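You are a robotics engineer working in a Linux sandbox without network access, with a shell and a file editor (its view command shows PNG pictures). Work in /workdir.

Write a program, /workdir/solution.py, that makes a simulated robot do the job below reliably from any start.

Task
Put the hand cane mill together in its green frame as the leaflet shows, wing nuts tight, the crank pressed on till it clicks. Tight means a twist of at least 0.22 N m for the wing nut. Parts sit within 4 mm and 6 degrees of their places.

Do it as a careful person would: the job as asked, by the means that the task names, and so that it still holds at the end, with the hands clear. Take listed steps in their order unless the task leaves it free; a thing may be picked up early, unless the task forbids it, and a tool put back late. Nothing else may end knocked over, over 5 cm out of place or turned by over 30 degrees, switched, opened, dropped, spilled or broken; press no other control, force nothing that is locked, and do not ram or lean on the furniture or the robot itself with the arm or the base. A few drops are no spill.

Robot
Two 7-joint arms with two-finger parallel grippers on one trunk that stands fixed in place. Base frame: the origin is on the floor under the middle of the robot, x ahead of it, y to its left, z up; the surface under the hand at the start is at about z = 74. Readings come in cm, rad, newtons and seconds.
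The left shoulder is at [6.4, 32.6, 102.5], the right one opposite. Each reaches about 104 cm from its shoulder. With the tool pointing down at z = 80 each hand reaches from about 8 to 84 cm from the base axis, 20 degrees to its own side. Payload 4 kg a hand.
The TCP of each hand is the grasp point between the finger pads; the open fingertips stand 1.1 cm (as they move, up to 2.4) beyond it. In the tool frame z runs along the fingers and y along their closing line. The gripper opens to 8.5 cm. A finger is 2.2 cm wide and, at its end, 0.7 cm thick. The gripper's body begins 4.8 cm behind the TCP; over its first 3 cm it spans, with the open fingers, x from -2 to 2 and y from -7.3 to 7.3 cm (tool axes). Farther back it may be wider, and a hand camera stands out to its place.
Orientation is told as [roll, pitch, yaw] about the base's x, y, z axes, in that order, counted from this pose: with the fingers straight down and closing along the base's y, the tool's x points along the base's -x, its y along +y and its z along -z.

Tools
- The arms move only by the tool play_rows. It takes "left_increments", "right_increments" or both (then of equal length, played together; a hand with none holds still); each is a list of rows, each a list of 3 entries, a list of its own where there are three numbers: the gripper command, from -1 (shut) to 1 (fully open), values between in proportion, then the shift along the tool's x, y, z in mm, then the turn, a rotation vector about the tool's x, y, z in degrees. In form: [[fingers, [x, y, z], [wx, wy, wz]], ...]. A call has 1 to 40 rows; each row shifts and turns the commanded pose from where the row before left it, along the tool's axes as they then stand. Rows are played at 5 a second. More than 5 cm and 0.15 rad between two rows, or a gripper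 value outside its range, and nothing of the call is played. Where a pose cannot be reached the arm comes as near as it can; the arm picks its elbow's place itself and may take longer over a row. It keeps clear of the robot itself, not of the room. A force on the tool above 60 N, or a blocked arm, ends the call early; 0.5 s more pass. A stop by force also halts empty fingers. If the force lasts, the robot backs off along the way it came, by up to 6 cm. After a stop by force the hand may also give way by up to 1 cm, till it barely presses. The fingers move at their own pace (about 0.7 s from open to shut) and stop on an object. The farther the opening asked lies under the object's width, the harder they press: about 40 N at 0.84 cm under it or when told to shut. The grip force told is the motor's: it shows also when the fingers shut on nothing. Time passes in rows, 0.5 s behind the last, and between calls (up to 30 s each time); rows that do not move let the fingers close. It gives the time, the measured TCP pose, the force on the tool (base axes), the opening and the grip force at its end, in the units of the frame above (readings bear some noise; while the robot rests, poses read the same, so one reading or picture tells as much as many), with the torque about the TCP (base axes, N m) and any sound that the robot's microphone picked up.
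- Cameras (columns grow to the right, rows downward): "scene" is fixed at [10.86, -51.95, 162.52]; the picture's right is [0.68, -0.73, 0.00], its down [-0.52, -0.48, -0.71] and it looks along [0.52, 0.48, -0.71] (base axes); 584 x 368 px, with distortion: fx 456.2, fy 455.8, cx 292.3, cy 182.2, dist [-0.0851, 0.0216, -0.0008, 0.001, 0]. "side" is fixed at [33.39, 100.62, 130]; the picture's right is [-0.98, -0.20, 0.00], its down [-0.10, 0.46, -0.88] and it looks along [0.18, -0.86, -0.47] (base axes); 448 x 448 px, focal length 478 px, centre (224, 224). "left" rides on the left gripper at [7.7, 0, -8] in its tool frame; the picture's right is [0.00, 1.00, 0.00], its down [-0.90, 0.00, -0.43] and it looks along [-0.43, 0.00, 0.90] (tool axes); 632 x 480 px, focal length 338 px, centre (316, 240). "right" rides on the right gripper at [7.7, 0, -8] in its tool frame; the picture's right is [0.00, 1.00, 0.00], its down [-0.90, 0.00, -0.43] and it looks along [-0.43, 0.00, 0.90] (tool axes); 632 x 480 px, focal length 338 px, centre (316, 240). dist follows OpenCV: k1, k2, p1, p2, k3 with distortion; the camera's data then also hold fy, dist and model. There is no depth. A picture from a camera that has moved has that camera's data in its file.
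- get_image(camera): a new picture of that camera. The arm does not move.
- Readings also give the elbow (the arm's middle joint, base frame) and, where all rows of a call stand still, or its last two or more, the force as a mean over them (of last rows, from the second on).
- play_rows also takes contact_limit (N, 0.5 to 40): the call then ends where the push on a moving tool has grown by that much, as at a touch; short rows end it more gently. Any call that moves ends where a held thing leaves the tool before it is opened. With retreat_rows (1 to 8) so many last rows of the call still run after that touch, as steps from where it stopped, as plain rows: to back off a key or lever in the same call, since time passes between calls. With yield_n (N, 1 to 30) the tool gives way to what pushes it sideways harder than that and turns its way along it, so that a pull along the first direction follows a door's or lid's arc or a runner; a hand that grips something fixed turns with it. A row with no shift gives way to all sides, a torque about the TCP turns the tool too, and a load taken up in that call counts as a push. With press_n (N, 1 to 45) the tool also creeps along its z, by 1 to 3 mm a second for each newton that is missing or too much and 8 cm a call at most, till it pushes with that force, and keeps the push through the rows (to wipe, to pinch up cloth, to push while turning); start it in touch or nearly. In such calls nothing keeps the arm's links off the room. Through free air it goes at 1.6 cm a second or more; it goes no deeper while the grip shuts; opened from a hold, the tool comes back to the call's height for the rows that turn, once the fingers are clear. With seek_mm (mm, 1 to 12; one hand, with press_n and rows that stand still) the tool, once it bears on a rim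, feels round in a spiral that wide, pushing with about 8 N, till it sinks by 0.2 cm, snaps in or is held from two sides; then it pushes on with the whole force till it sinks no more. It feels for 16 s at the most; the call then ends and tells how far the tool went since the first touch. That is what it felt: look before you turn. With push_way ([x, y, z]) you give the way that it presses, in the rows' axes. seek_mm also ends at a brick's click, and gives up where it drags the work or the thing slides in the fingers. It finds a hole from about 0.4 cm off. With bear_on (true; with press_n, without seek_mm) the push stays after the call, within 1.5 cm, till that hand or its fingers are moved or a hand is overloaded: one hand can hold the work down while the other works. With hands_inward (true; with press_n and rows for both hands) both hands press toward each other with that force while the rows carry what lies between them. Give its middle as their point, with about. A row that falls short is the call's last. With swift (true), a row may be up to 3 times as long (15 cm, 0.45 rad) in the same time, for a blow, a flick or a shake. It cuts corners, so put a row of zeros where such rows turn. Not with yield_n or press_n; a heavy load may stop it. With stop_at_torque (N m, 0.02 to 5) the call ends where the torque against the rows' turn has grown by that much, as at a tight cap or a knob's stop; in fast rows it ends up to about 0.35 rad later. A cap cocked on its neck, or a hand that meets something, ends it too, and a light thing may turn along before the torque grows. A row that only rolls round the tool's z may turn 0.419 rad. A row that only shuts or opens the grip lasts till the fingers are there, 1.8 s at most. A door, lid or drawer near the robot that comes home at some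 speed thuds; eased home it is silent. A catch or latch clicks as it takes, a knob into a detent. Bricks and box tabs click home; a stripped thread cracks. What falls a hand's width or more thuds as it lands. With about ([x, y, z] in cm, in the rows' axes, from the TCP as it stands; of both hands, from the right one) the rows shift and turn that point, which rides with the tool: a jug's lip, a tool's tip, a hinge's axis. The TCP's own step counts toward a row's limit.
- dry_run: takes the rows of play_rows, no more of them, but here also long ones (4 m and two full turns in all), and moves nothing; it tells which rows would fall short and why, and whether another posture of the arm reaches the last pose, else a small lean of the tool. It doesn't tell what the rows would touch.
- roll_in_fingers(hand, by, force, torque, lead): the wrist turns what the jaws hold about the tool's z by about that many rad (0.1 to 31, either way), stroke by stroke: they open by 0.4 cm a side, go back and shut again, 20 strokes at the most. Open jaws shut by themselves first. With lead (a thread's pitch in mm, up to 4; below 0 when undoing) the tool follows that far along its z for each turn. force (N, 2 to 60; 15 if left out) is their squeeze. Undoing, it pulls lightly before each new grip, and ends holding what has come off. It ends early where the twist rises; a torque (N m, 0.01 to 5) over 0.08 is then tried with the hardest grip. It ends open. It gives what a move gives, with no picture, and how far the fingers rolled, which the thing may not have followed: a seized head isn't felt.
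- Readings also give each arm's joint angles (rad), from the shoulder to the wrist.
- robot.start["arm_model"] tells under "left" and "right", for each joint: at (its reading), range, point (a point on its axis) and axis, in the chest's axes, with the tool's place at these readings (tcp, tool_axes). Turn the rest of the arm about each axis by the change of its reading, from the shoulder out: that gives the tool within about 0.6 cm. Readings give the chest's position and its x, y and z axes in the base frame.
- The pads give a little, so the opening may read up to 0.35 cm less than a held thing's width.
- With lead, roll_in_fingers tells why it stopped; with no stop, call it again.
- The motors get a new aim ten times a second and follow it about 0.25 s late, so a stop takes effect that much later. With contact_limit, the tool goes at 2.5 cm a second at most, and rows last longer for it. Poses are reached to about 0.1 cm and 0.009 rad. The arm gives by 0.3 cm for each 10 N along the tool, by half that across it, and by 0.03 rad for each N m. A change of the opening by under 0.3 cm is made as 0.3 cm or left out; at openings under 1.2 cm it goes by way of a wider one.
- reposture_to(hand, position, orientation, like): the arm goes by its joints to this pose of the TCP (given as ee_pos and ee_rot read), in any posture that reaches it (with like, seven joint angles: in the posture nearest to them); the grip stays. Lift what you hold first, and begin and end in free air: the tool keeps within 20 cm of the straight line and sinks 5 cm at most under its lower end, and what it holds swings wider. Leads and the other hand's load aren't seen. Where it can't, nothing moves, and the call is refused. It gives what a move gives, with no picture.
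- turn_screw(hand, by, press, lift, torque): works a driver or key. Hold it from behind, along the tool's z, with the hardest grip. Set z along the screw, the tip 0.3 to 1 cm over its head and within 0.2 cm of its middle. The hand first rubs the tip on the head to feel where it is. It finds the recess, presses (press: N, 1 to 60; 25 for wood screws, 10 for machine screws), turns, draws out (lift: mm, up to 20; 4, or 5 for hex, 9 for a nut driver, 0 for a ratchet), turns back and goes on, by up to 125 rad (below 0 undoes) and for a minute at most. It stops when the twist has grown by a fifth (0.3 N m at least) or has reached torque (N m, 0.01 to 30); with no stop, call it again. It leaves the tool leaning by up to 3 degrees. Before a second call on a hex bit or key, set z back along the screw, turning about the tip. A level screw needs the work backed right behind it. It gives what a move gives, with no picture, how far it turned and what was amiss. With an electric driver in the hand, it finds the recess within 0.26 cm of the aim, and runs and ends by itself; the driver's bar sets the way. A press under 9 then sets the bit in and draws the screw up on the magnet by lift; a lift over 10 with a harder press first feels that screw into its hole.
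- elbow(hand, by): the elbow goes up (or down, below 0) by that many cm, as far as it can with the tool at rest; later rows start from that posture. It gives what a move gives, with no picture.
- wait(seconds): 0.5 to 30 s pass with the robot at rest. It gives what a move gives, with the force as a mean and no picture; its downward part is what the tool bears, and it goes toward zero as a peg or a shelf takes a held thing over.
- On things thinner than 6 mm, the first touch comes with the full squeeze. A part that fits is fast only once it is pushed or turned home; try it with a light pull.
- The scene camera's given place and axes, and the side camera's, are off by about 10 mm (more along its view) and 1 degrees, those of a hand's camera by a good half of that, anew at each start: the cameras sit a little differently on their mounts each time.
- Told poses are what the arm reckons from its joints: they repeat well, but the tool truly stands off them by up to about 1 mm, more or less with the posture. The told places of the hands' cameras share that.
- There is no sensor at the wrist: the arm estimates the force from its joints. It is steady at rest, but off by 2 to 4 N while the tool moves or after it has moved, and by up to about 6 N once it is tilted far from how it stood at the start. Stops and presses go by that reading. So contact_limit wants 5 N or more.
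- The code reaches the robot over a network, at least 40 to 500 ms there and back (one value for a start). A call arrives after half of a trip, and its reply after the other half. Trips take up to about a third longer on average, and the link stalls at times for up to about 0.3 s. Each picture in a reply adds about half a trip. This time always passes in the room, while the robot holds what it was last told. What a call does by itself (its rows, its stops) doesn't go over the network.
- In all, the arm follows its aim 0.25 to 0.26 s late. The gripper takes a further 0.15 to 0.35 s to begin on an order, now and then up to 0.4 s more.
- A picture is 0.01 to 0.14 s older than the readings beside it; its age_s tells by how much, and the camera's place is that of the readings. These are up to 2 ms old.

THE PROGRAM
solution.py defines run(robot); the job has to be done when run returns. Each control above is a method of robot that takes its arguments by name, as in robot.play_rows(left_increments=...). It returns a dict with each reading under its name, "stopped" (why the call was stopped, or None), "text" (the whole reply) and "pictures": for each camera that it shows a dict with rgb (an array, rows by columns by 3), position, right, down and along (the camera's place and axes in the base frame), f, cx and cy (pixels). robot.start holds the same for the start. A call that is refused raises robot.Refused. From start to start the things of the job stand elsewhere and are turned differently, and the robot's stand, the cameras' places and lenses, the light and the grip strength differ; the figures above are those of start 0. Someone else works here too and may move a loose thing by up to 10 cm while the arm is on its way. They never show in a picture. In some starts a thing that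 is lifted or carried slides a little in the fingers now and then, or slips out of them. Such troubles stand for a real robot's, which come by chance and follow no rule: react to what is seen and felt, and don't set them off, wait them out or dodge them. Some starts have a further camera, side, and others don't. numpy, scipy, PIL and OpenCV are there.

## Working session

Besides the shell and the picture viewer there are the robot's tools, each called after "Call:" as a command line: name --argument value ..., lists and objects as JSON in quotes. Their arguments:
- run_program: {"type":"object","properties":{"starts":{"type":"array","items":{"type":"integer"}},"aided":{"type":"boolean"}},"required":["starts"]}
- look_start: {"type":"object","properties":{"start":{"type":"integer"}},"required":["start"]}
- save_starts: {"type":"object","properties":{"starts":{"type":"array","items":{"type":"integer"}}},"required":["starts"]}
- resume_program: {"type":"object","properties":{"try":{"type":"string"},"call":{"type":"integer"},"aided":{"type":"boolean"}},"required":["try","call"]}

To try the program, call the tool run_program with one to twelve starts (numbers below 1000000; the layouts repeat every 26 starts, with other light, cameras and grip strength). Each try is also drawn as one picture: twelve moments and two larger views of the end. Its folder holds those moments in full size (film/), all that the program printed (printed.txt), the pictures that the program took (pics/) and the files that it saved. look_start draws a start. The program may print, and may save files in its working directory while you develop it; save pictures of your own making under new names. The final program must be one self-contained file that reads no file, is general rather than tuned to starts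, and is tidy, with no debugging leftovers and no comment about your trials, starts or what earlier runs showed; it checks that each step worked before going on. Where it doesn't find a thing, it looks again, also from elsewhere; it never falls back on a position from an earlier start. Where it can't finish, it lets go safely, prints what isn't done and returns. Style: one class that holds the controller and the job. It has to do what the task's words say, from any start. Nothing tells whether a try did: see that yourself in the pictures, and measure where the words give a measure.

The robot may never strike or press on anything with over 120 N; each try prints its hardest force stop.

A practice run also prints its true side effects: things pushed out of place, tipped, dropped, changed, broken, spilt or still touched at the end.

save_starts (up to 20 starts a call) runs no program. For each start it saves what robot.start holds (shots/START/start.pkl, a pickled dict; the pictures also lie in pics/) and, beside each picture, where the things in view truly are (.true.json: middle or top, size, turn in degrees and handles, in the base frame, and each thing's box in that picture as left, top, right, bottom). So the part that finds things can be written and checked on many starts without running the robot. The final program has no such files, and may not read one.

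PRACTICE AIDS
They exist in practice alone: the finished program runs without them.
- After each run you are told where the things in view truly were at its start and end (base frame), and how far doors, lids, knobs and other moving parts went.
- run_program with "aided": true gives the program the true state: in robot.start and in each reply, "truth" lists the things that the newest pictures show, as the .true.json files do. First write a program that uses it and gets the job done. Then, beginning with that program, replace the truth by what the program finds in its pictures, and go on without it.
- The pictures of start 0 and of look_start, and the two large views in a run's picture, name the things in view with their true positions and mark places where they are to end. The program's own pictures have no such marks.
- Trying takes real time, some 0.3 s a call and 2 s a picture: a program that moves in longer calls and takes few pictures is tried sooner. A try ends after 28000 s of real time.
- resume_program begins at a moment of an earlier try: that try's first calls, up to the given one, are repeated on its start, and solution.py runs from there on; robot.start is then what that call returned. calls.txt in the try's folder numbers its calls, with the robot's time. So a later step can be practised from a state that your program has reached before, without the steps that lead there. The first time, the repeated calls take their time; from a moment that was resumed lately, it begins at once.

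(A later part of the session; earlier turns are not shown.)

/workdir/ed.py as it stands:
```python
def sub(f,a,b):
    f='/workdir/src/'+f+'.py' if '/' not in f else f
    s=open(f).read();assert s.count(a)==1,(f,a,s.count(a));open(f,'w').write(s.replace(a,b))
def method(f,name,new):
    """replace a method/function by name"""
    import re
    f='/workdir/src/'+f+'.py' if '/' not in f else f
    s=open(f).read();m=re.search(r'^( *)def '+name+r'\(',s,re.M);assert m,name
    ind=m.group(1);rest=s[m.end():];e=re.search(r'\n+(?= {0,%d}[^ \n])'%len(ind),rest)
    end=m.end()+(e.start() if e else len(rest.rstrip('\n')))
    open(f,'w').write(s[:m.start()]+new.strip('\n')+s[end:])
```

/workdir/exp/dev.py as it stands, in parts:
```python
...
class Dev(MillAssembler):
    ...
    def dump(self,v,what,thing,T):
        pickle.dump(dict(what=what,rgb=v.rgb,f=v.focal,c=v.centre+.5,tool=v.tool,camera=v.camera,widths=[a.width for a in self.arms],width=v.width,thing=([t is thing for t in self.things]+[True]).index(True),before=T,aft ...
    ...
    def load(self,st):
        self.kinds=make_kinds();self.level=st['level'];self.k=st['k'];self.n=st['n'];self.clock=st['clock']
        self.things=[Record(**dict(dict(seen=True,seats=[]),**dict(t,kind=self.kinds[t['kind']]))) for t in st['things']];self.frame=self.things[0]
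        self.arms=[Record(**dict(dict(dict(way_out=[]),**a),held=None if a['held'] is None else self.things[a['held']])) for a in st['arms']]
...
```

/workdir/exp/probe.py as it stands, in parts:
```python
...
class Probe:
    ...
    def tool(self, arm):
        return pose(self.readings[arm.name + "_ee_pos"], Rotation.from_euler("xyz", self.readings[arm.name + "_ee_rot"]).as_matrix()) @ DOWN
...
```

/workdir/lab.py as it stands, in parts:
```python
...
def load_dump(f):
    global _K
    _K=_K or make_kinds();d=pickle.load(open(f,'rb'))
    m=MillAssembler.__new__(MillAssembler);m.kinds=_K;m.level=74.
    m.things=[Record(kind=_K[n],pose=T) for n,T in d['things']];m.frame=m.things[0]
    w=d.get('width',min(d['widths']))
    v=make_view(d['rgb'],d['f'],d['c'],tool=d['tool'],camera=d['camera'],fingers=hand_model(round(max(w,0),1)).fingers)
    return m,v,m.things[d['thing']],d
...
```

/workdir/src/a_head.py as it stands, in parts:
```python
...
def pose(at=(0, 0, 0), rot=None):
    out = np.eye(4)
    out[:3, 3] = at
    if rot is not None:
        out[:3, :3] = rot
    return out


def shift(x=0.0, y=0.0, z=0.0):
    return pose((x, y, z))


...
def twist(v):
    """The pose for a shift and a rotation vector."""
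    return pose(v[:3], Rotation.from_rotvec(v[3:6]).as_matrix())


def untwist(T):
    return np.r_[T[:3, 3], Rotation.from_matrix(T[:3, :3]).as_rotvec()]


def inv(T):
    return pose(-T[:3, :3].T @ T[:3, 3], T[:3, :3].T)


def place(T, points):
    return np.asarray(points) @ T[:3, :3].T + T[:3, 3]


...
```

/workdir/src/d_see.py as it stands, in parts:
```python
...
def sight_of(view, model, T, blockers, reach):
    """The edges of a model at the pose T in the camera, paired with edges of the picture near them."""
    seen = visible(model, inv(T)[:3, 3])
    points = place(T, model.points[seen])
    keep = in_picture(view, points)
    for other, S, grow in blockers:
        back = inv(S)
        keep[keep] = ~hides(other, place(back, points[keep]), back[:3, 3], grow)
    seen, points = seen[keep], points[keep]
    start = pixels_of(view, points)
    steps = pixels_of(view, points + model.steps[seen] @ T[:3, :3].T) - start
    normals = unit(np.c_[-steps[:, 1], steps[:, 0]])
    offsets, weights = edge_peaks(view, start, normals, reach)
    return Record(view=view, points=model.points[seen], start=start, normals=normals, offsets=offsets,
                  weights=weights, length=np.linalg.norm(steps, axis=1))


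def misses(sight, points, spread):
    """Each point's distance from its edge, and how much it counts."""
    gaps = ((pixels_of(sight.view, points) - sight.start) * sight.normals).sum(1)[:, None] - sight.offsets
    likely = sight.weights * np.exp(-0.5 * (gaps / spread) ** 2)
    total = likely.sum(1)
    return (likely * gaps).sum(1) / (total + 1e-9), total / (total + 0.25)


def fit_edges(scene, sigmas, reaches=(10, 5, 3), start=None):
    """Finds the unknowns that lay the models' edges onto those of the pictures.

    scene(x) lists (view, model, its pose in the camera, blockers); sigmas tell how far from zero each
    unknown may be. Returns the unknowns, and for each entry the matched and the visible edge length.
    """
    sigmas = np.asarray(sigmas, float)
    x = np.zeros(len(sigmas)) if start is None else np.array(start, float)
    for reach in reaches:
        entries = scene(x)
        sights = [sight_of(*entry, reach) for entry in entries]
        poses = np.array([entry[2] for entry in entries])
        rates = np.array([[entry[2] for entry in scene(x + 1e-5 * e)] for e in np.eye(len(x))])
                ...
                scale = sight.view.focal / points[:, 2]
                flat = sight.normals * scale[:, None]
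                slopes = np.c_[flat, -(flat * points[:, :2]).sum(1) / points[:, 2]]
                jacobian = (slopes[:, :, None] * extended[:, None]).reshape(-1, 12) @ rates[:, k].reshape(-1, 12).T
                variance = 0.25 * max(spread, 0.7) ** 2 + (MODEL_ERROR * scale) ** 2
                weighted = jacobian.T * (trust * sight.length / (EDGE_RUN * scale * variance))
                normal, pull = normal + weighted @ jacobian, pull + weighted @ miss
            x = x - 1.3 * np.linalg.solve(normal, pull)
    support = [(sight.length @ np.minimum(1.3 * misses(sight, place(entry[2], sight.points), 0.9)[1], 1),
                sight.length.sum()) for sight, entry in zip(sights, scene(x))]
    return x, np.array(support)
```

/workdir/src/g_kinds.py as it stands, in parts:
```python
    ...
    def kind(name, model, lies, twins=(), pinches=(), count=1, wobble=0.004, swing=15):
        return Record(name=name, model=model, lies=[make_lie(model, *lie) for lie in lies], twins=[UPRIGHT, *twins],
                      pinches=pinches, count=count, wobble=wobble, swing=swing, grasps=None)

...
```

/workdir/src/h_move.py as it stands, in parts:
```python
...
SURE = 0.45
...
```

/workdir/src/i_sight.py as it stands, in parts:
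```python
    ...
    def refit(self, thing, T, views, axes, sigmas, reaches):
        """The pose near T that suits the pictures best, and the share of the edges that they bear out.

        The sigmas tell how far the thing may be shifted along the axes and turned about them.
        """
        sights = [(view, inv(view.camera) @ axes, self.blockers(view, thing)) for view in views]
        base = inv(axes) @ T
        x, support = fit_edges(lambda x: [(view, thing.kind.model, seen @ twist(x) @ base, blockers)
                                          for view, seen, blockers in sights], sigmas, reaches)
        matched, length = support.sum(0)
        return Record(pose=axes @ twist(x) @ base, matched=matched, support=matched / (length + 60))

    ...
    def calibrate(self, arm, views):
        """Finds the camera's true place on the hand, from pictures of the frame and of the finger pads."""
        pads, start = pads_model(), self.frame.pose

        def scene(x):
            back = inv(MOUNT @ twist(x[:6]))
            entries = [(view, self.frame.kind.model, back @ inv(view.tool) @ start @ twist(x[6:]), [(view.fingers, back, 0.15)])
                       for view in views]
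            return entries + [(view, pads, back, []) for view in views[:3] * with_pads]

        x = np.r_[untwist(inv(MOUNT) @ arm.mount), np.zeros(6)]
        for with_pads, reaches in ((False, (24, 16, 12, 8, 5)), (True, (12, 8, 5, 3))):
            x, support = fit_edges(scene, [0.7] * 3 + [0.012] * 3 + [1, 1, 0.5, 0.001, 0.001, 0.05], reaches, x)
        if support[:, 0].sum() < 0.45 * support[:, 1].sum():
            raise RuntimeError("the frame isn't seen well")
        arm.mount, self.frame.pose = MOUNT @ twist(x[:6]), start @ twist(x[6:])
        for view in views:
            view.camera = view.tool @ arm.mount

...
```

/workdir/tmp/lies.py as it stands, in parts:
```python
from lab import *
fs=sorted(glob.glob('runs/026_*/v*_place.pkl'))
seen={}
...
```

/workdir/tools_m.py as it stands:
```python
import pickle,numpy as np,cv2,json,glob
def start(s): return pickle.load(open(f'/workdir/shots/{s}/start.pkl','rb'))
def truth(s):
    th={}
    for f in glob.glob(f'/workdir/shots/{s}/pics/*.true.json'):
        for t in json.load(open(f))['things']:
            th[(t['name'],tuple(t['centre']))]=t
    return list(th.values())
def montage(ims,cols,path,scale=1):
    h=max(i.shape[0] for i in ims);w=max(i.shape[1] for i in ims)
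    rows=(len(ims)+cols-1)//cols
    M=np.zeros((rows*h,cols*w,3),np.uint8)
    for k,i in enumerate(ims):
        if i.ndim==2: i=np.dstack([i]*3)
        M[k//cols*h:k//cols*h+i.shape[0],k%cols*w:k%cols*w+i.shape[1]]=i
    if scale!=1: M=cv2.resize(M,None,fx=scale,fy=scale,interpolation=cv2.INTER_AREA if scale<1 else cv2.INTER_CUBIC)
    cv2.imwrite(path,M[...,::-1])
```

```bash
cd /workdir; cp -r src old/src_031; python - <<'E'
from ed import *
sub('d_see','''    return Record(view=view, points=model.points[seen], start=start, normals=normals, offsets=offsets,
                  weights=weights, length=np.linalg.norm(steps, axis=1))''','''    return Record(view=view, seen=seen, points=model.points[seen], start=start, normals=normals, offsets=offsets,
                  weights=weights, length=np.linalg.norm(steps, axis=1))''')
sub('d_see','''unknown may be. Returns the unknowns, and for each entry the matched and the visible edge length.''','''unknown may be. Returns the unknowns, and for each entry and edge point its matched and its visible length.''')
sub('d_see','''    support = [(sight.length @ np.minimum(1.3 * misses(sight, place(entry[2], sight.points), 0.9)[1], 1),
                sight.length.sum()) for sight, entry in zip(sights, scene(x))]
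    return x, np.array(support)''','''    lengths = []
    for sight, (_, model, T, _) in zip(sights, scene(x)):
        trust = np.minimum(1.3 * misses(sight, place(T, sight.points), 0.9)[1], 1)
        lengths.append(np.zeros((2, len(model.points))))
        lengths[-1][:, sight.seen] = trust * sight.length, sight.length
    return x, np.hstack(lengths)''')
sub('i_sight','''        x, support = fit_edges(lambda x: [(view, thing.kind.model, seen @ twist(x) @ base, blockers)
                                          for view, seen, blockers in sights], sigmas, reaches)
        matched, length = support.sum(0)
        return Record(pose=axes @ twist(x) @ base, matched=matched, support=matched / (length + 60))''','''        x, lengths = fit_edges(lambda x: [(view, thing.kind.model, seen @ twist(x) @ base, blockers)
                                          for view, seen, blockers in sights], sigmas, reaches)
        matched, length = lengths.sum(1)
        return Record(pose=axes @ twist(x) @ base, lengths=lengths, matched=matched, support=matched / (length + 60))''')
sub('i_sight','''x, support = fit_edges(scene,''','''x, lengths = fit_edges(scene,''')
sub('i_sight','''support[:, 0].sum() < 0.45 * support[:, 1].sum()''','''lengths[0].sum() < SURE * lengths[1].sum()''')
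E
cat > tmp/slide.py <<'E'
from lab import *
import os
def gain(a,b):
    both=(a.lengths[1]>0)&(b.lengths[1]>0);w=np.minimum(a.lengths[1],b.lengths[1])[both]
    return w@(a.lengths[0][both]/a.lengths[1][both]-b.lengths[0][both]/b.lengths[1][both])/(w.sum()+60)
out=[]
for R in sorted(glob.glob('runs/026_*')+glob.glob('runs/031_*'))[int(sys.argv[1])::2]:
    fs=sorted(glob.glob(R+'/v*.pkl'))
    for p,f in zip(['']+fs,fs):
        if 'grip' not in f: continue
        m,v,t,d=load_dump(f);T=d['before'];axes=v.tool@shift(z=1.5);doubt=0.06 if 'place' in p else 0.015
        st=m.refit(t,T,[v],axes,doubt*np.repeat((1,.13),3),(8,5,3) if doubt>.03 else (4,3))
        lo=m.refit(t,T,[v],axes,[0.4,0.06,0.4,0.02,0.15,0.03],(14,7,4,3))
        x=untwist(inv(axes)@lo.pose@inv(st.pose)@axes);y=untwist(inv(axes)@d['after']@inv(T)@axes)
        out.append((f,t.kind.name,st.support,lo.support,gain(lo,st),x,y,-v.tool[2,:3],doubt))
pickle.dump(out,open('tmp/slide%s.pkl'%sys.argv[1],'wb'))
E
export OMP_NUM_THREADS=1; cp tmp/slide.py ./_s.py; time (python _s.py 0 & python _s.py 1; wait); rm _s.py
python - <<'E'
import pickle,numpy as np
np.set_printoptions(precision=2,suppress=True,linewidth=200)
o=sorted(pickle.load(open('tmp/slide0.pkl','rb'))+pickle.load(open('tmp/slide1.pkl','rb')),key=lambda r:r[0])
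print(len(o),np.percentile([r[4] for r in o],[50,90,95,98]))
for f,n,s,l,g,x,y,gr,db in o:
    if g>0.035 or np.linalg.norm(y[:3])>0.2 or abs(y[4])>0.05: print(f[5:-9],n[:10],'%.2f %.2f g%.2f'%(s,l,g),x[[0,2]],'%.0f'%np.degrees(x[4]),'| did',y[[0,2]],'%.0f'%np.degrees(y[4]),'| grav',gr,'first'*(db>.03))
E
```

```text
1023 [0.02 0.06 0.09 0.18]
026_start17/v0056 juice pan 0.78 0.83 g0.04 [-0.13  0.19] -4 | did [0.   0.06] 0 | grav [-0.26  0.01  0.96] first
026_start17/v0059 juice pan 0.69 0.77 g0.07 [-0.03  0.13] -4 | did [-0.  0.] 0 | grav [-0.25 -0.01  0.97] 
026_start17/v0061 juice pan 0.71 0.87 g0.16 [ 0.07 -0.09] -2 | did [ 0.06 -0.08] -2 | grav [-0.25 -0.    0.97] 
026_start17/v0084 pulp strai 0.78 0.83 g0.05 [-0.04 -0.04] -0 | did [-0.01  0.  ] 0 | grav [0.   0.01 1.  ] 
026_start17/v0112 short roll 0.66 0.72 g0.06 [-0.02  0.07] -1 | did [0. 0.] -0 | grav [-0. -0.  1.] 
026_start17/v0114 short roll 0.66 0.73 g0.07 [-0.01  0.09] -0 | did [0. 0.] -0 | grav [-0.    0.01  1.  ] 
026_start17/v0135 tall block 0.53 0.71 g0.18 [ 0.14 -0.1 ] 9 | did [ 0.14 -0.09] 9 | grav [-0.5   0.    0.87] 
026_start17/v0270 tall block 0.52 0.56 g0.04 [ 0.12 -0.14] 1 | did [0. 0.] -0 | grav [-0.37 -0.    0.93] 
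026_start17/v0301 tall block 0.51 0.52 g0.01 [ 0.14 -0.18] -1 | did [-0.21  0.01] -22 | grav [-0.36  0.    0.93] 
026_start17/v0307 tall block 0.60 0.66 g0.04 [ 0.04 -0.06] -1 | did [ 0. -0.] -0 | grav [-0.69 -0.    0.73] 
026_start17/v0309 tall block 0.59 0.69 g0.10 [ 0.09 -0.15] -6 | did [0. 0.] -0 | grav [-0.69 -0.    0.72] 
026_start17/v0331 tall block 0.50 0.61 g0.11 [-0.05  0.21] 10 | did [-0.05  0.21] 10 | grav [-0.5  -0.    0.87] 
026_start17/v0335 tall block 0.51 0.60 g0.09 [ 0.25 -0.36] -0 | did [0. 0.] 0 | grav [-0.35 -0.    0.94] 
026_start17/v0337 tall block 0.48 0.57 g0.09 [ 0.19 -0.3 ] -2 | did [ 0.05 -0.14] -9 | grav [-0.35 -0.    0.94] 
026_start17/v0353 tall block 0.55 0.62 g0.07 [-0.03  0.06] 5 | did [0.05 0.05] 0 | grav [-0.42  0.    0.91] first
026_start17/v0356 tall block 0.53 0.68 g0.14 [-0.04  0.08] 5 | did [-0.04  0.08] 5 | grav [-0.5   0.    0.87] 
026_start17/v0378 tall block 0.52 0.61 g0.09 [0.23 0.06] 5 | did [0.21 0.05] -16 | grav [-0.61 -0.    0.79] first
026_start17/v0381 tall block 0.62 0.74 g0.11 [ 0.06 -0.13] -6 | did [ 0.06 -0.13] -6 | grav [-0.72  0.01  0.7 ] 
026_start17/v0389 tall block 0.60 0.66 g0.05 [ 0.11 -0.14] -1 | did [-0. -0.] 0 | grav [-0.79 -0.    0.62] 
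026_start17/v0391 tall block 0.60 0.65 g0.04 [ 0.06 -0.09] -1 | did [-0. -0.] -0 | grav [-0.79 -0.    0.62] 
026_start17/v0397 tall block 0.60 0.65 g0.05 [ 0.11 -0.14] -1 | did [ 0. -0.] 0 | grav [-0.79 -0.    0.61] 
026_start17/v0399 tall block 0.58 0.63 g0.05 [ 0.1  -0.15] -2 | did [ 0. -0.] 0 | grav [-0.79  0.    0.62] 
026_start17/v0407 tall block 0.64 0.68 g0.04 [ 0.12 -0.15] -1 | did [0. 0.] 0 | grav [-0.78  0.01  0.63] 
026_start17/v0410 tall block 0.61 0.66 g0.04 [ 0.12 -0.14] -1 | did [0. 0.] 0 | grav [-0.79  0.    0.62] 
026_start17/v0416 tall block 0.62 0.65 g0.04 [ 0.1  -0.12] -1 | did [-0. -0.] -0 | grav [-0.79 -0.    0.62] 
026_start17/v0430 tall block 0.59 0.65 g0.06 [ 0.11 -0.15] -1 | did [0. 0.] 0 | grav [-0.79  0.    0.61] 
026_start17/v0434 tall block 0.62 0.66 g0.04 [ 0.1  -0.13] -1 | did [-0. -0.] -0 | grav [-0.79  0.    0.62] 
026_start17/v0439 tall block 0.60 0.65 g0.05 [ 0.1  -0.13] -1 | did [ 0. -0.] -0 | grav [-0.79  0.    0.62] 
026_start17/v0455 tall block 0.61 0.65 g0.04 [ 0.11 -0.14] -1 | did [ 0. -0.] -0 | grav [-0.78  0.    0.62] 
026_start17/v0467 tall block 0.61 0.66 g0.04 [ 0.09 -0.12] -1 | did [0. 0.] 0 | grav [-0.78 -0.    0.62] 
026_start17/v0470 tall block 0.62 0.65 g0.04 [ 0.08 -0.11] -1 | did [ 0. -0.] -0 | grav [-0.79  0.01  0.62] 
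026_start17/v0472 tall block 0.60 0.64 g0.04 [ 0.09 -0.13] -1 | did [ 0. -0.] -0 | grav [-0.79 -0.    0.62] 
026_start17/v0474 tall block 0.58 0.64 g0.06 [ 0.08 -0.12] -1 | did [-0. -0.] 0 | grav [-0.79 -0.    0.61] 
026_start17/v0480 tall block 0.60 0.64 g0.04 [ 0.11 -0.14] -1 | did [0. 0.] -0 | grav [-0.78 -0.    0.62] 
026_start17/v0488 tall block 0.58 0.62 g0.04 [ 0.09 -0.12] -1 | did [-0. -0.] -0 | grav [-0.79  0.    0.62] 
026_start17/v0490 tall block 0.59 0.64 g0.05 [ 0.1  -0.13] -1 | did [ 0. -0.] -0 | grav [-0.79  0.01  0.62] 
026_start17/v0492 tall block 0.61 0.65 g0.04 [ 0.08 -0.11] -1 | did [-0. -0.] -0 | grav [-0.79  0.01  0.62] 
026_start17/v0498 tall block 0.62 0.67 g0.05 [ 0.1  -0.13] -1 | did [0. 0.] -0 | grav [-0.78  0.    0.62] 
026_start17/v0513 tall block 0.59 0.63 g0.05 [ 0.09 -0.12] -1 | did [0. 0.] 0 | grav [-0.79 -0.    0.61] 
026_start17/v0515 tall block 0.60 0.65 g0.04 [ 0.1  -0.12] -1 | did [-0. -0.] -0 | grav [-0.79 -0.    0.62] 
026_start17/v0521 tall block 0.57 0.61 g0.05 [ 0.09 -0.13] -1 | did [0. 0.] 0 | grav [-0.79 -0.    0.61] 
026_start17/v0531 tall block 0.61 0.64 g0.04 [ 0.07 -0.1 ] -2 | did [-0. -0.] -0 | grav [-0.78 -0.    0.62] 
026_start17/v0534 tall block 0.61 0.65 g0.05 [ 0.11 -0.15] -2 | did [ 0. -0.] -0 | grav [-0.79  0.01  0.61] 
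026_start17/v0536 tall block 0.62 0.66 g0.04 [ 0.09 -0.11] -1 | did [0. 0.] 0 | grav [-0.78  0.    0.62] 
026_start17/v0540 tall block 0.57 0.62 g0.04 [ 0.09 -0.12] -1 | did [ 0. -0.] -0 | grav [-0.79  0.    0.62] 
026_start17/v0544 tall block 0.60 0.64 g0.04 [ 0.09 -0.12] -1 | did [-0. -0.] -0 | grav [-0.79 -0.    0.62] 
026_start17/v0550 tall block 0.62 0.65 g0.04 [ 0.1  -0.13] -1 | did [-0. -0.] -0 | grav [-0.79  0.    0.62] 
026_start17/v0552 tall block 0.59 0.64 g0.05 [ 0.1  -0.13] -1 | did [-0. -0.] -0 | grav [-0.79  0.    0.62] 
026_start17/v0566 tall block 0.61 0.65 g0.05 [ 0.1  -0.13] -1 | did [0. 0.] -0 | grav [-0.78  0.    0.62] 
026_start17/v0569 tall block 0.61 0.64 g0.04 [ 0.07 -0.11] -1 | did [ 0. -0.] 0 | grav [-0.79  0.01  0.62] 
026_start17/v0575 tall block 0.61 0.64 g0.04 [ 0.11 -0.14] -1 | did [ 0. -0.] -0 | grav [-0.79  0.01  0.62] 
026_start17/v0581 tall block 0.58 0.63 g0.05 [ 0.1  -0.12] -1 | did [ 0. -0.] -0 | grav [-0.79 -0.    0.61] 
026_start17/v0583 tall block 0.61 0.65 g0.05 [ 0.1  -0.13] -1 | did [ 0. -0.] -0 | grav [-0.79 -0.    0.61] 
026_start17/v0585 tall block 0.62 0.65 g0.04 [ 0.09 -0.11] -1 | did [-0. -0.] -0 | grav [-0.79 -0.    0.61] 
026_start17/v0593 tall block 0.63 0.68 g0.05 [ 0.09 -0.12] -1 | did [0. 0.] 0 | grav [-0.78 -0.    0.62] 
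026_start23/v0141 juice pan 0.33 0.74 g0.42 [-0.01  0.49] -1 | did [-0.01  0.32] -1 | grav [ 0.   -0.01  1.  ] 
026_start23/v0143 juice pan 0.67 0.73 g0.06 [0.03 0.05] -1 | did [0. 0.] -0 | grav [-0.01 -0.02  1.  ] 
026_start23/v0145 juice pan 0.68 0.73 g0.05 [0.01 0.06] -1 | did [0. 0.] -0 | grav [-0.01 -0.02  1.  ] 
026_start23/v0147 juice pan 0.66 0.74 g0.07 [-0.02  0.23] -1 | did [-0. -0.] -0 | grav [-0.01 -0.02  1.  ] 
026_start3/v0061 juice pan 0.79 0.85 g0.06 [0.06 0.11] -2 | did [0.01 0.  ] 0 | grav [-0.26 -0.01  0.97] 
026_start3/v0063 juice pan 0.80 0.84 g0.04 [0.08 0.12] -2 | did [0. 0.] 0 | grav [-0.26 -0.01  0.97] 
026_start3/v0065 juice pan 0.80 0.85 g0.05 [0.08 0.12] -2 | did [0. 0.] 0 | grav [-0.26 -0.01  0.97] 
026_start3/v0067 juice pan 0.81 0.85 g0.04 [0.07 0.14] -2 | did [0.01 0.  ] 0 | grav [-0.26 -0.01  0.96] 
026_start3/v0084 pulp strai 0.26 0.59 g0.35 [0.16 0.24] -4 | did [0.16 0.24] -4 | grav [0. 0. 1.] 
026_start3/v0087 pulp strai 0.41 0.80 g0.38 [-0.16  0.45] 2 | did [-0.15  0.46] 3 | grav [-0.06  0.03  1.  ] 
026_start3/v0089 pulp strai 0.40 0.76 g0.35 [-0.01  0.11] -0 | did [-0.01  0.11] -0 | grav [-0.02  0.03  1.  ] 
026_start3/v0093 pulp strai 0.73 0.80 g0.07 [ 0.01 -0.19] 1 | did [-0. -0.] -0 | grav [-0.03  0.07  1.  ] 
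026_start3/v0135 tall block 0.59 0.65 g0.06 [-0.07  0.11] 2 | did [0. 0.] 0 | grav [-0.5   0.    0.87] 
026_start3/v0137 tall block 0.61 0.65 g0.05 [-0.05  0.08] 2 | did [0. 0.] 0 | grav [-0.49 -0.    0.87] 
026_start3/v0143 tall block 0.54 0.60 g0.05 [ 0.08 -0.04] 7 | did [-0. -0.] 0 | grav [-0.49 -0.    0.87] 
026_start3/v0183 long rolle 0.67 0.75 g0.08 [ 0.05 -0.03] -1 | did [-0. -0.] 0 | grav [-0.25 -0.    0.97] 
026_start3/v0185 long rolle 0.70 0.75 g0.04 [ 0.05 -0.03] -1 | did [-0. -0.] 0 | grav [-0.26  0.    0.97] 
026_start3/v0225 short bloc 0.59 0.72 g0.13 [-0.06  0.16] 3 | did [-0.05  0.16] 3 | grav [0. 0. 1.] 
026_start3/v0300 wing nut 0.62 0.68 g0.06 [-0.13  0.13] 1 | did [0.01 0.02] 0 | grav [ 0.02 -0.    1.  ] first
026_start3/v0339 wing nut 0.23 0.35 g0.13 [0.07 0.06] 0 | did [0.09 0.06] -1 | grav [-0.  0.  1.] 
026_start5/v0056 juice pan 0.80 0.83 g0.04 [ 0.08 -0.2 ] -0 | did [ 0.01 -0.01] -0 | grav [-0.26  0.    0.96] first
026_start5/v0059 juice pan 0.76 0.81 g0.06 [ 0.05 -0.08] -1 | did [ 0. -0.] -0 | grav [-0.26 -0.    0.97] 
026_start5/v0061 juice pan 0.74 0.77 g0.04 [ 0.07 -0.09] -1 | did [-0.01 -0.  ] -0 | grav [-0.26 -0.    0.97] 
026_start5/v0063 juice pan 0.77 0.81 g0.05 [ 0.1  -0.12] -1 | did [ 0. -0.] -0 | grav [-0.26 -0.    0.97] 
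026_start5/v0067 juice pan 0.76 0.81 g0.05 [ 0.09 -0.13] -0 | did [-0.   -0.01] -0 | grav [-0.26 -0.    0.97] 
026_start5/v0109 short roll 0.63 0.69 g0.07 [ 0.03 -0.07] 0 | did [ 0. -0.] 0 | grav [-0. -0.  1.] 
026_start5/v0111 short roll 0.56 0.62 g0.05 [ 0.03 -0.08] 0 | did [ 0. -0.] -0 | grav [-0. -0.  1.] 
026_start5/v0113 short roll 0.58 0.62 g0.04 [ 0.03 -0.08] 0 | did [ 0. -0.] 0 | grav [-0.01  0.01  1.  ] 
026_start5/v0115 short roll 0.59 0.63 g0.04 [ 0.03 -0.07] 0 | did [ 0. -0.] 0 | grav [-0.01  0.01  1.  ] 
026_start5/v0139 tall block 0.54 0.69 g0.16 [ 0.21 -0.17] 10 | did [ 0.21 -0.17] 10 | grav [-0.5   0.01  0.86] 
026_start5/v0186 tall block 0.57 0.62 g0.06 [ 0.2  -0.21] 2 | did [0. 0.] -0 | grav [-0.34 -0.    0.94] 
026_start5/v0189 tall block 0.58 0.61 g0.04 [ 0.2  -0.22] 2 | did [-0. -0.] -0 | grav [-0.34 -0.    0.94] 
026_start5/v0193 tall block 0.61 0.64 g0.04 [ 0.14 -0.16] 1 | did [ 0. -0.] 0 | grav [-0.34 -0.    0.94] 
026_start5/v0197 tall block 0.60 0.64 g0.04 [ 0.17 -0.2 ] 1 | did [0. 0.] -0 | grav [-0.34 -0.    0.94] 
026_start5/v0201 tall block 0.58 0.62 g0.04 [ 0.15 -0.2 ] -0 | did [0. 0.] 0 | grav [-0.34 -0.    0.94] 
026_start5/v0205 tall block 0.57 0.62 g0.06 [ 0.19 -0.23] 1 | did [ 0. -0.] 0 | grav [-0.34  0.    0.94] 
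026_start5/v0211 tall block 0.52 0.57 g0.04 [ 0.2  -0.24] 1 | did [0. 0.] -0 | grav [-0.34  0.    0.94] 
026_start5/v0214 tall block 0.52 0.57 g0.06 [ 0.2  -0.23] 1 | did [ 0. -0.] -0 | grav [-0.34  0.    0.94] 
026_start5/v0218 tall block 0.52 0.58 g0.05 [ 0.14 -0.21] -2 | did [0. 0.] -0 | grav [-0.34  0.    0.94] 
026_start5/v0220 tall block 0.52 0.58 g0.06 [ 0.14 -0.21] -2 | did [-0.3   0.08] -17 | grav [-0.34  0.    0.94] 
026_start5/v0222 tall block 0.59 0.79 g0.20 [ 0.01 -0.06] -8 | did [ 0.01 -0.06] -8 | grav [-0.6  -0.01  0.8 ] 
026_start5/v0292 tall block 0.74 0.78 g0.04 [ 0.05 -0.07] -1 | did [-0. -0.] -0 | grav [-0.7  -0.03  0.71] 
026_start7/v0058 juice pan 0.67 0.74 g0.07 [-0.05  0.1 ] -1 | did [-0. -0.] -0 | grav [-0.01 -0.    1.  ] 
026_start7/v0060 juice pan 0.63 0.70 g0.07 [-0.09  0.09] -2 | did [-0.09  0.08] -2 | grav [-0.01 -0.    1.  ] 
026_start7/v0138 tall block 0.53 0.56 g0.07 [0.03 0.18] 14 | did [-0. -0.] 0 | grav [-0.5   0.    0.86] 
026_start7/v0176 long rolle 0.70 0.75 g0.04 [ 0.01 -0.03] 0 | did [ 0. -0.] 0 | grav [0. 0. 1.] 
026_start7/v0231 short bloc 0.66 0.72 g0.05 [ 0.07 -0.03] -0 | did [0.09 0.06] 0 | grav [-0.27  0.    0.96] first
026_start7/v0430 wing nut 0.50 0.55 g0.05 [-0.  0.] -2 | did [-0.03 -0.03] -0 | grav [-0.07  0.    1.  ] first
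026_start7/v0433 wing nut 0.48 0.54 g0.06 [-0.07  0.06] -1 | did [-0. -0.] -0 | grav [-0.07  0.    1.  ] 
026_start8/v0059 juice pan 0.69 0.73 g0.04 [-0.01  0.02] -1 | did [-0.01 -0.  ] -0 | grav [0. 0. 1.] 
026_start8/v0061 juice pan 0.68 0.73 g0.06 [-0.02  0.13] -3 | did [-0.  0.] -0 | grav [0. 0. 1.] 
026_start8/v0063 juice pan 0.69 0.75 g0.06 [-0.03  0.15] -3 | did [ 0.87 -0.11] -7 | grav [-0.01  0.    1.  ] 
026_start8/v0065 juice pan 0.60 0.68 g0.10 [-0.21 -0.13] 3 | did [-0.  0.] -0 | grav [-0.08 -0.01  1.  ] 
026_start8/v0069 juice pan 0.66 0.69 g0.06 [-0.03  0.06] -0 | did [-0.01 -0.  ] 0 | grav [-0.13 -0.    0.99] 
026_start8/v0071 juice pan 0.60 0.65 g0.08 [-0.26  0.03] 2 | did [-0.  0.] -0 | grav [-0.12 -0.01  0.99] 
026_start8/v0073 juice pan 0.52 0.70 g0.14 [-0.25 -0.06] 0 | did [-0.27 -0.03] 0 | grav [-0.13 -0.01  0.99] 
026_start8/v0075 juice pan 0.46 0.77 g0.36 [-0.25 -0.08] -5 | did [-0.26 -0.05] -5 | grav [-0.14 -0.01  0.99] 
026_start8/v0079 juice pan 0.74 0.80 g0.06 [ 0.   -0.01] 0 | did [-0.  0.] -0 | grav [-0.21 -0.    0.98] 
026_start8/v0108 pulp strai 0.76 0.80 g0.04 [ 0.02 -0.08] 0 | did [-0.01 -0.01] -0 | grav [0. 0. 1.] 
026_start8/v0121 short roll 0.62 0.70 g0.08 [ 0.01 -0.11] 0 | did [ 0.06 -0.03] 0 | grav [ 0.01 -0.    1.  ] first
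026_start8/v0124 short roll 0.63 0.73 g0.10 [ 0.01 -0.09] 0 | did [ 0.01 -0.09] 0 | grav [-0.  0.  1.] 
026_start8/v0126 short roll 0.71 0.76 g0.05 [ 0.   -0.11] -0 | did [-0.  0.] -0 | grav [0.01 0.   1.  ] 
026_start8/v0174 tall block 0.60 0.69 g0.09 [ 0.17 -0.14] 8 | did [-0. -0.] 0 | grav [-0.5   0.    0.87] 
026_start8/v0257 gear guard 0.81 0.85 g0.04 [-0.08  0.08] 0 | did [0. 0.] 0 | grav [-0.49 -0.01  0.87] 
026_start8/v0259 gear guard 0.81 0.87 g0.07 [-0.08  0.09] 0 | did [-0.  0.] -0 | grav [-0.5   0.    0.87] 
026_start8/v0261 gear guard 0.80 0.88 g0.07 [-0.03  0.03] 0 | did [-0.  0.] -0 | grav [-0.5   0.    0.87] 
031_start11/v0058 juice pan 0.30 0.74 g0.46 [0.05 0.48] -1 | did [0.04 0.47] -1 | grav [0.   0.01 1.  ] 
031_start11/v0062 juice pan 0.73 0.75 g0.05 [-0.03  0.08] 0 | did [-0.  0.] 0 | grav [-0.01  0.01  1.  ] 
031_start11/v0064 juice pan 0.72 0.73 g0.05 [-0.03  0.08] -0 | did [-0.  0.] 0 | grav [-0.02  0.01  1.  ] 
031_start11/v0120 pulp strai 0.70 0.75 g0.04 [ 0.05 -0.09] -0 | did [ 0. -0.] -0 | grav [-0.01  0.    1.  ] 
031_start11/v0122 pulp strai 0.68 0.71 g0.04 [ 0.03 -0.09] -0 | did [-0. -0.] -0 | grav [-0.01  0.01  1.  ] 
031_start11/v0207 long rolle 0.59 0.64 g0.05 [ 0.01 -0.09] -1 | did [-0.  0.] -0 | grav [ 0. -0.  1.] 
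031_start11/v0211 long rolle 0.56 0.61 g0.05 [ 0.01 -0.09] -1 | did [-0.  0.] -0 | grav [-0.  0.  1.] 
031_start11/v0279 gear guard 0.80 0.86 g0.06 [ 0.07 -0.11] 0 | did [0.01 0.  ] 0 | grav [-0.87 -0.    0.5 ] 
031_start11/v0283 gear guard 0.79 0.86 g0.06 [ 0.09 -0.14] 0 | did [ 0. -0.] 0 | grav [-0.87  0.    0.5 ] 
031_start11/v0303 top bridge 0.38 0.78 g0.43 [-0.06  0.33] -1 | did [-0.  0.] -0 | grav [-0.26 -0.    0.97] 
031_start11/v0305 top bridge 0.45 0.79 g0.34 [-0.06  0.34] -1 | did [-0.05  0.34] -1 | grav [-0.26 -0.01  0.97] 
031_start11/v0464 wing nut 0.69 0.73 g0.04 [-0.08  0.08] 1 | did [0. 0.] 0 | grav [-0.9   0.11  0.42] 
031_start11/v0478 wing nut 0.13 0.36 g0.25 [-0.11 -0.07] -1 | did [-0.11 -0.07] -1 | grav [-0.01  0.    1.  ] first
031_start11/v0617 crank 0.25 0.70 g0.47 [-0.09  0.2 ] -0 | did [-0.09  0.2 ] -0 | grav [0.26 0.01 0.97] 
031_start16/v0055 juice pan 0.76 0.79 g0.04 [-0.09  0.25] 0 | did [-0.02  0.04] -0 | grav [-0.  0.  1.] first
031_start16/v0058 juice pan 0.66 0.74 g0.09 [-0.05  0.19] -0 | did [-0.01 -0.  ] 0 | grav [-0.01 -0.01  1.  ] 
031_start16/v0060 juice pan 0.59 0.75 g0.17 [-0.04  0.09] -1 | did [-0.04  0.09] -1 | grav [-0.01 -0.    1.  ] 
031_start16/v0064 juice pan 0.76 0.71 g0.04 [-0.14  0.22] -1 | did [-0. -0.] -0 | grav [-0.02 -0.    1.  ] 
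031_start16/v0083 pulp strai 0.66 0.85 g0.18 [-0.07  0.2 ] -0 | did [-0.06  0.22] -0 | grav [-0.26  0.01  0.97] 
031_start16/v0135 tall block 0.57 0.64 g0.09 [ 0.08 -0.01] 11 | did [-0. -0.] 0 | grav [-0.51  0.01  0.86] 
031_start16/v0152 tall block 0.47 0.80 g0.33 [-0.07  0.3 ] 0 | did [-0.06  0.31] 0 | grav [0. 0. 1.] 
031_start16/v0244 gear guard 0.59 0.82 g0.32 [-0.19  0.23] 3 | did [-0.01 -0.01] -0 | grav [-0.71  0.    0.7 ] 
031_start16/v0285 top bridge 0.28 0.82 g0.55 [0.01 0.56] -0 | did [0.01 0.56] -0 | grav [-0.  0.  1.] 
031_start16/v0336 wing nut 0.54 0.59 g0.05 [ 0.01 -0.02] -1 | did [0. 0.] -0 | grav [-0.02  0.    1.  ] 
031_start16/v0353 wing nut 0.65 0.70 g0.05 [-0.07  0.07] 0 | did [0.02 0.02] -0 | grav [ 0.02 -0.    1.  ] first
031_start16/v0356 wing nut 0.67 0.72 g0.05 [-0.12  0.11] 1 | did [0. 0.] 0 | grav [-0.9   0.11  0.42] 
031_start16/v0473 wing nut 0.66 0.75 g0.08 [-0.09  0.06] 2 | did [0. 0.] 0 | grav [ 0.02 -0.    1.  ] first
031_start2/v0055 juice pan 0.67 0.73 g0.06 [-0.06  0.2 ] -0 | did [-0.01  0.03] -0 | grav [-0. -0.  1.] first
031_start2/v0058 juice pan 0.66 0.75 g0.09 [0.01 0.05] -1 | did [-0.  0.] -0 | grav [-0.01  0.    1.  ] 
031_start2/v0062 juice pan 0.62 0.69 g0.08 [-0.    0.06] -1 | did [-0. -0.] -0 | grav [-0.01  0.    1.  ] 
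031_start2/v0064 juice pan 0.60 0.74 g0.15 [-0.02  0.11] -1 | did [-0.02  0.11] -1 | grav [-0.01  0.    1.  ] 
031_start2/v0066 juice pan 0.70 0.70 g0.04 [ 0.12 -0.13] 1 | did [-0. -0.] -0 | grav [-0.02  0.02  1.  ] 
031_start2/v0082 pulp strai 0.55 0.79 g0.24 [-0.04  0.24] -0 | did [-0.02  0.25] -0 | grav [-0.  0.  1.] 
031_start2/v0104 short roll 0.60 0.65 g0.04 [0.01 0.03] -0 | did [0.07 0.01] -0 | grav [-0. -0.  1.] first
031_start2/v0107 short roll 0.60 0.64 g0.04 [0.01 0.07] -0 | did [0. 0.] -0 | grav [-0.   -0.5   0.87] 
031_start2/v0109 short roll 0.63 0.66 g0.04 [0.   0.04] -0 | did [0. 0.] -0 | grav [-0.   -0.5   0.87] 
031_start2/v0113 short roll 0.63 0.66 g0.04 [0.   0.03] -0 | did [0. 0.] -0 | grav [-0.   -0.5   0.87] 
031_start2/v0129 tall block 0.68 0.72 g0.04 [ 0.01 -0.  ] -0 | did [0.05 0.04] -0 | grav [-0.5   0.    0.86] first
031_start2/v0164 tall block 0.65 0.71 g0.07 [ 0.02 -0.01] -3 | did [-0.  0.] 0 | grav [-0.71 -0.    0.71] 
031_start2/v0170 tall block 0.65 0.73 g0.08 [ 0.04 -0.04] -6 | did [-0. -0.] -0 | grav [-0.71  0.    0.71] 
031_start2/v0195 tall block 0.55 0.67 g0.11 [ 0.14 -0.08] 9 | did [-0. -0.] 0 | grav [-0.51 -0.    0.86] 
031_start2/v0234 short bloc 0.69 0.78 g0.09 [0.02 0.03] -0 | did [0.1  0.07] 0 | grav [-0.26 -0.01  0.97] first
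031_start2/v0237 short bloc 0.68 0.76 g0.08 [0.03 0.02] 0 | did [0. 0.] 0 | grav [-0.26 -0.01  0.97] 
031_start2/v0239 short bloc 0.72 0.76 g0.04 [0.02 0.03] 0 | did [0.01 0.  ] 0 | grav [-0.25 -0.    0.97] 
031_start2/v0338 top bridge 0.77 0.81 g0.04 [0.01 0.01] -0 | did [-0. -0.] -0 | grav [0. 0. 1.] 
031_start2/v0340 top bridge 0.77 0.80 g0.04 [0.01 0.02] -0 | did [0. 0.] -0 | grav [-0. -0.  1.] 
031_start2/v0360 wing nut 0.70 0.75 g0.05 [-0.01  0.04] 1 | did [0.09 0.08] 0 | grav [0.01 0.   1.  ] first
031_start2/v0485 wing nut 0.68 0.77 g0.09 [-0.07  0.09] -0 | did [0.04 0.05] 0 | grav [0.02 0.   1.  ] first
031_start2/v0488 wing nut 0.71 0.78 g0.07 [-0.09  0.1 ] 0 | did [0. 0.] 0 | grav [-0.9  -0.11  0.41] 
031_start2/v0502 wing nut 0.31 0.58 g0.25 [0.08 0.08] -0 | did [0.09 0.08] -0 | grav [-0.01 -0.01  1.  ] first
031_start2/v0606 feed chute 0.82 0.87 g0.05 [-0.03  0.05] 0 | did [-0.02  0.13] -0 | grav [-0.51 -0.01  0.86] first
031_start2/v0636 crank 0.80 0.84 g0.05 [-0.01 -0.01] -1 | did [0.   0.01] -0 | grav [0.25 0.   0.97] 
031_start23/v0058 juice pan 0.71 0.76 g0.06 [0.   0.05] -1 | did [-0. -0.] -0 | grav [ 0.   -0.01  1.  ] 
031_start23/v0060 juice pan 0.64 0.74 g0.10 [ 0.01 -0.04] -1 | did [ 0.02 -0.04] -1 | grav [ 0. -0.  1.] 
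031_start23/v0099 pulp strai 0.83 0.89 g0.06 [-0.08  0.08] -0 | did [-0.01  0.01] 0 | grav [ 0.01 -0.    1.  ] 
031_start23/v0146 tall block 0.54 0.57 g0.03 [-0.05  0.05] -1 | did [-0.11  0.06] -11 | grav [-0.5  -0.    0.87] 
031_start23/v0150 tall block 0.52 0.54 g0.00 [ 0.06 -0.08] 1 | did [ 0.1  -0.03] 17 | grav [-0.66 -0.01  0.75] 
031_start23/v0152 tall block 0.52 0.65 g0.12 [ 0.14 -0.12] 6 | did [ 0.14 -0.12] 6 | grav [-0.52 -0.    0.85] 
031_start23/v0176 tall block 0.64 0.73 g0.08 [-0.02 -0.02] -4 | did [-0. -0.] -0 | grav [-0.65 -0.    0.76] 
031_start23/v0179 tall block 0.52 0.57 g0.06 [ 0.2  -0.25] 1 | did [0.01 0.  ] -0 | grav [-0.3   0.01  0.95] 
031_start23/v0187 tall block 0.52 0.57 g0.04 [ 0.11 -0.18] -2 | did [0. 0.] -0 | grav [-0.3   0.01  0.95] 
031_start23/v0191 tall block 0.51 0.56 g0.05 [ 0.09 -0.16] -1 | did [-0. -0.] -0 | grav [-0.3   0.01  0.95] 
031_start23/v0233 tall block 0.49 0.68 g0.18 [0.06 0.01] 10 | did [-0. -0.] 0 | grav [-0.5  -0.    0.87] 
031_start23/v0249 tall block 0.52 0.59 g0.07 [0.07 0.15] -1 | did [0.06 0.01] -17 | grav [-0.5  -0.01  0.87] first
031_start23/v0252 tall block 0.54 0.64 g0.10 [-0.03 -0.  ] -2 | did [-0.08  0.32] 17 | grav [-0.73 -0.01  0.69] 
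031_start23/v0254 tall block 0.53 0.55 g0.02 [ 0.06 -0.09] -0 | did [-0.03  0.  ] -12 | grav [-0.49 -0.    0.87] 
031_start23/v0256 tall block 0.50 0.71 g0.22 [ 0.07 -0.1 ] -10 | did [ 0.13 -0.13] 10 | grav [-0.66 -0.01  0.75] 
031_start23/v0260 tall block 0.50 0.63 g0.14 [0.05 0.02] 12 | did [-0. -0.] 0 | grav [-0.51 -0.    0.86] 
031_start23/v0367 short bloc 0.59 0.67 g0.08 [ 0.06 -0.02] -0 | did [0.09 0.06] 0 | grav [-0.26 -0.    0.96] first
031_start23/v0370 short bloc 0.56 0.60 g0.04 [ 0.08 -0.05] 2 | did [0. 0.] -0 | grav [-0.26 -0.01  0.97] 
031_start23/v0372 short bloc 0.61 0.66 g0.05 [ 0.03 -0.  ] 0 | did [0.01 0.  ] 0 | grav [-0.26 -0.01  0.97] 
031_start23/v0374 short bloc 0.61 0.66 g0.05 [ 0.09 -0.09] -0 | did [0. 0.] 0 | grav [-0.26 -0.01  0.97] 
031_start23/v0388 gear guard 0.27 0.72 g0.47 [-1.09  0.59] 0 | did [-1.09  0.59] 0 | grav [-0.71 -0.01  0.71] first
031_start23/v0392 gear guard 0.71 0.76 g0.06 [-0.15  0.15] 0 | did [0. 0.] 0 | grav [-0.71 -0.    0.71] 
031_start23/v0396 gear guard 0.72 0.80 g0.10 [-0.15  0.14] 0 | did [-0. -0.] 0 | grav [-0.71 -0.    0.71] 
031_start23/v0398 gear guard 0.75 0.79 g0.06 [-0.15  0.15] 0 | did [-0.  0.] 0 | grav [-0.7   0.    0.71] 
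031_start23/v0400 gear guard 0.75 0.79 g0.06 [-0.17  0.16] 0 | did [-0.  0.] 0 | grav [-0.7   0.    0.71] 
031_start23/v0402 gear guard 0.72 0.77 g0.06 [-0.12  0.11] 0 | did [-0. -0.] 0 | grav [-0.7   0.01  0.71] 
031_start23/v0404 gear guard 0.73 0.79 g0.08 [-0.16  0.15] 1 | did [0. 0.] 0 | grav [-0.71  0.    0.71] 
031_start23/v0406 gear guard 0.74 0.79 g0.06 [-0.16  0.15] 0 | did [-0.  0.] 0 | grav [-0.71  0.    0.71] 
031_start23/v0408 gear guard 0.74 0.78 g0.05 [-0.14  0.13] 0 | did [0. 0.] 0 | grav [-0.71  0.    0.71] 
031_start23/v0410 gear guard 0.76 0.81 g0.06 [-0.14  0.14] 0 | did [-0.01 -0.  ] -0 | grav [-0.71  0.    0.71] 
031_start23/v0412 gear guard 0.76 0.80 g0.05 [-0.12  0.12] 0 | did [-0. -0.] -0 | grav [-0.71  0.    0.71] 
031_start23/v0414 gear guard 0.78 0.83 g0.06 [-0.15  0.16] 0 | did [-0.  0.] -0 | grav [-0.7   0.    0.71] 
031_start23/v0416 gear guard 0.76 0.79 g0.05 [-0.13  0.13] 1 | did [0. 0.] 0 | grav [-0.7   0.01  0.71] 
031_start23/v0418 gear guard 0.74 0.78 g0.05 [-0.12  0.12] 0 | did [-0. -0.] -0 | grav [-0.7   0.01  0.71] 
031_start23/v0420 gear guard 0.77 0.81 g0.06 [-0.14  0.14] 0 | did [-0. -0.] -0 | grav [-0.71  0.    0.71] 
031_start23/v0422 gear guard 0.73 0.77 g0.06 [-0.17  0.18] 1 | did [-0.  0.] -0 | grav [-0.7  -0.    0.71] 
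031_start23/v0426 gear guard 0.73 0.77 g0.06 [-0.14  0.13] 0 | did [0. 0.] 0 | grav [-0.7   0.01  0.71] 
031_start23/v0429 gear guard 0.43 0.80 g0.39 [-0.45  0.42] -1 | did [-0.45  0.42] -1 | grav [-0.7   0.    0.71] 
031_start23/v0472 top bridge 0.80 0.83 g0.04 [-0.05 -0.04] 1 | did [0.04 0.  ] 0 | grav [-0.49 -0.    0.87] first
031_start23/v0475 top bridge 0.74 0.77 g0.04 [ 0.07 -0.05] -1 | did [0. 0.] 0 | grav [-0.5  -0.    0.86] 
031_start5/v0056 juice pan 0.79 0.82 g0.03 [ 0.08 -0.08] 0 | did [0.23 0.06] -0 | grav [-0.26 -0.    0.96] first
031_start5/v0059 juice pan 0.79 0.83 g0.04 [ 0.05 -0.  ] -0 | did [0.01 0.  ] -0 | grav [-0.26  0.    0.97] 
031_start5/v0061 juice pan 0.76 0.81 g0.04 [ 0.08 -0.04] -1 | did [ 0. -0.] 0 | grav [-0.26  0.    0.97] 
031_start5/v0067 juice pan 0.67 0.81 g0.13 [ 0.09 -0.09] 0 | did [ 0.09 -0.1 ] 0 | grav [-0.26  0.02  0.97] 
031_start5/v0069 juice pan 0.74 0.83 g0.09 [-0.03  0.08] -1 | did [0. 0.] -0 | grav [-0.26  0.01  0.97] 
031_start5/v0071 juice pan 0.77 0.84 g0.07 [-0.03  0.08] -0 | did [0. 0.] -0 | grav [-0.25 -0.    0.97] 
031_start5/v0073 juice pan 0.76 0.83 g0.07 [-0.02  0.05] -0 | did [-0.  0.] -0 | grav [-0.25 -0.01  0.97] 
031_start5/v0075 juice pan 0.74 0.81 g0.08 [-0.02  0.04] -0 | did [0. 0.] -0 | grav [-0.26  0.    0.97] 
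031_start5/v0077 juice pan 0.76 0.81 g0.06 [-0.01  0.03] -1 | did [-0. -0.] -0 | grav [-0.26 -0.    0.97] 
031_start5/v0079 juice pan 0.78 0.83 g0.05 [-0.03  0.05] -0 | did [-0.  0.] -0 | grav [-0.26 -0.    0.97] 
031_start5/v0081 juice pan 0.77 0.83 g0.06 [-0.03  0.05] -0 | did [0. 0.] -0 | grav [-0.26 -0.01  0.97] 
031_start5/v0083 juice pan 0.77 0.83 g0.06 [-0.03  0.07] -0 | did [0. 0.] -0 | grav [-0.26  0.    0.97] 
031_start5/v0085 juice pan 0.77 0.82 g0.05 [-0.    0.04] -1 | did [-0. -0.] -0 | grav [-0.26 -0.    0.97] 
031_start5/v0087 juice pan 0.77 0.83 g0.07 [-0.02  0.06] -0 | did [-0.  0.] -0 | grav [-0.25 -0.    0.97] 
031_start5/v0089 juice pan 0.76 0.82 g0.06 [-0.01  0.06] -0 | did [-0.  0.] 0 | grav [-0.25 -0.    0.97] 
031_start5/v0091 juice pan 0.76 0.81 g0.06 [-0.02  0.04] -0 | did [0.01 0.  ] 0 | grav [-0.26  0.    0.97] 
031_start5/v0135 short roll 0.50 0.57 g0.07 [ 0.03 -0.12] -0 | did [-0.02 -0.07] -0 | grav [-0.  0.  1.] first
031_start5/v0138 short roll 0.58 0.68 g0.10 [ 0.04 -0.11] -0 | did [ 0.04 -0.11] -0 | grav [0. 0. 1.] 
031_start5/v0169 tall block 0.58 0.69 g0.11 [ 0.19 -0.15] 9 | did [-0. -0.] 0 | grav [-0.5  -0.    0.87] 
031_start5/v0235 short bloc 0.73 0.78 g0.05 [ 0.08 -0.12] 0 | did [ 0.02 -0.01] 0 | grav [ 0. -0.  1.] first
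031_start5/v0328 top bridge 0.80 0.83 g0.06 [ 0.08 -0.08] 0 | did [-0. -0.] 0 | grav [-0.26 -0.    0.96] 
031_start8/v0067 juice pan 0.62 0.73 g0.09 [ 0.24 -0.13] 1 | did [ 0.23 -0.14] 1 | grav [-0.   -0.01  1.  ] 
031_start8/v0069 juice pan 0.62 0.74 g0.12 [-0.23  0.12] -3 | did [-0.23  0.12] -3 | grav [-0.   -0.01  1.  ] 
031_start8/v0073 juice pan 0.68 0.73 g0.05 [ 0.04 -0.06] 1 | did [0. 0.] 0 | grav [-0.03 -0.01  1.  ] 
031_start8/v0091 pulp strai 0.81 0.85 g0.04 [-0.03  0.04] 0 | did [-0.    0.01] 0 | grav [-0.    0.01  1.  ] 
031_start8/v0096 pulp strai 0.77 0.80 g0.04 [-0.01  0.03] -1 | did [ 0. -0.] 0 | grav [-0.    0.01  1.  ] 
031_start8/v0127 short roll 0.70 0.76 g0.06 [ 0.01 -0.05] -1 | did [-0. -0.] -0 | grav [-0.01  0.    1.  ] 
031_start8/v0175 tall block 0.59 0.71 g0.10 [ 0.13 -0.09] 7 | did [0. 0.] -0 | grav [-0.5   0.    0.86] 
031_start8/v0267 gear guard 0.83 0.87 g0.04 [-0.02  0.03] 0 | did [0. 0.] -0 | grav [-0.51 -0.    0.86] 
031_start8/v0275 gear guard 0.82 0.86 g0.04 [-0.03  0.03] 0 | did [-0.  0.] -0 | grav [-0.51 -0.    0.86] 
031_start8/v0335 wing nut 0.74 0.80 g0.05 [ 0.02 -0.01] 1 | did [0.06 0.06] 0 | grav [0.02 0.   1.  ] first
031_start8/v0459 wing nut 0.76 0.81 g0.05 [-0.13  0.12] 2 | did [0.01 0.02] 0 | grav [0.01 0.   1.  ] first
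031_start8/v0463 wing nut 0.72 0.76 g0.04 [-0.12  0.12] 1 | did [-0. -0.] 0 | grav [-0.9  -0.12  0.41] 
real	0m33.245s
user	0m56.923s
sys	0m0.562s
```

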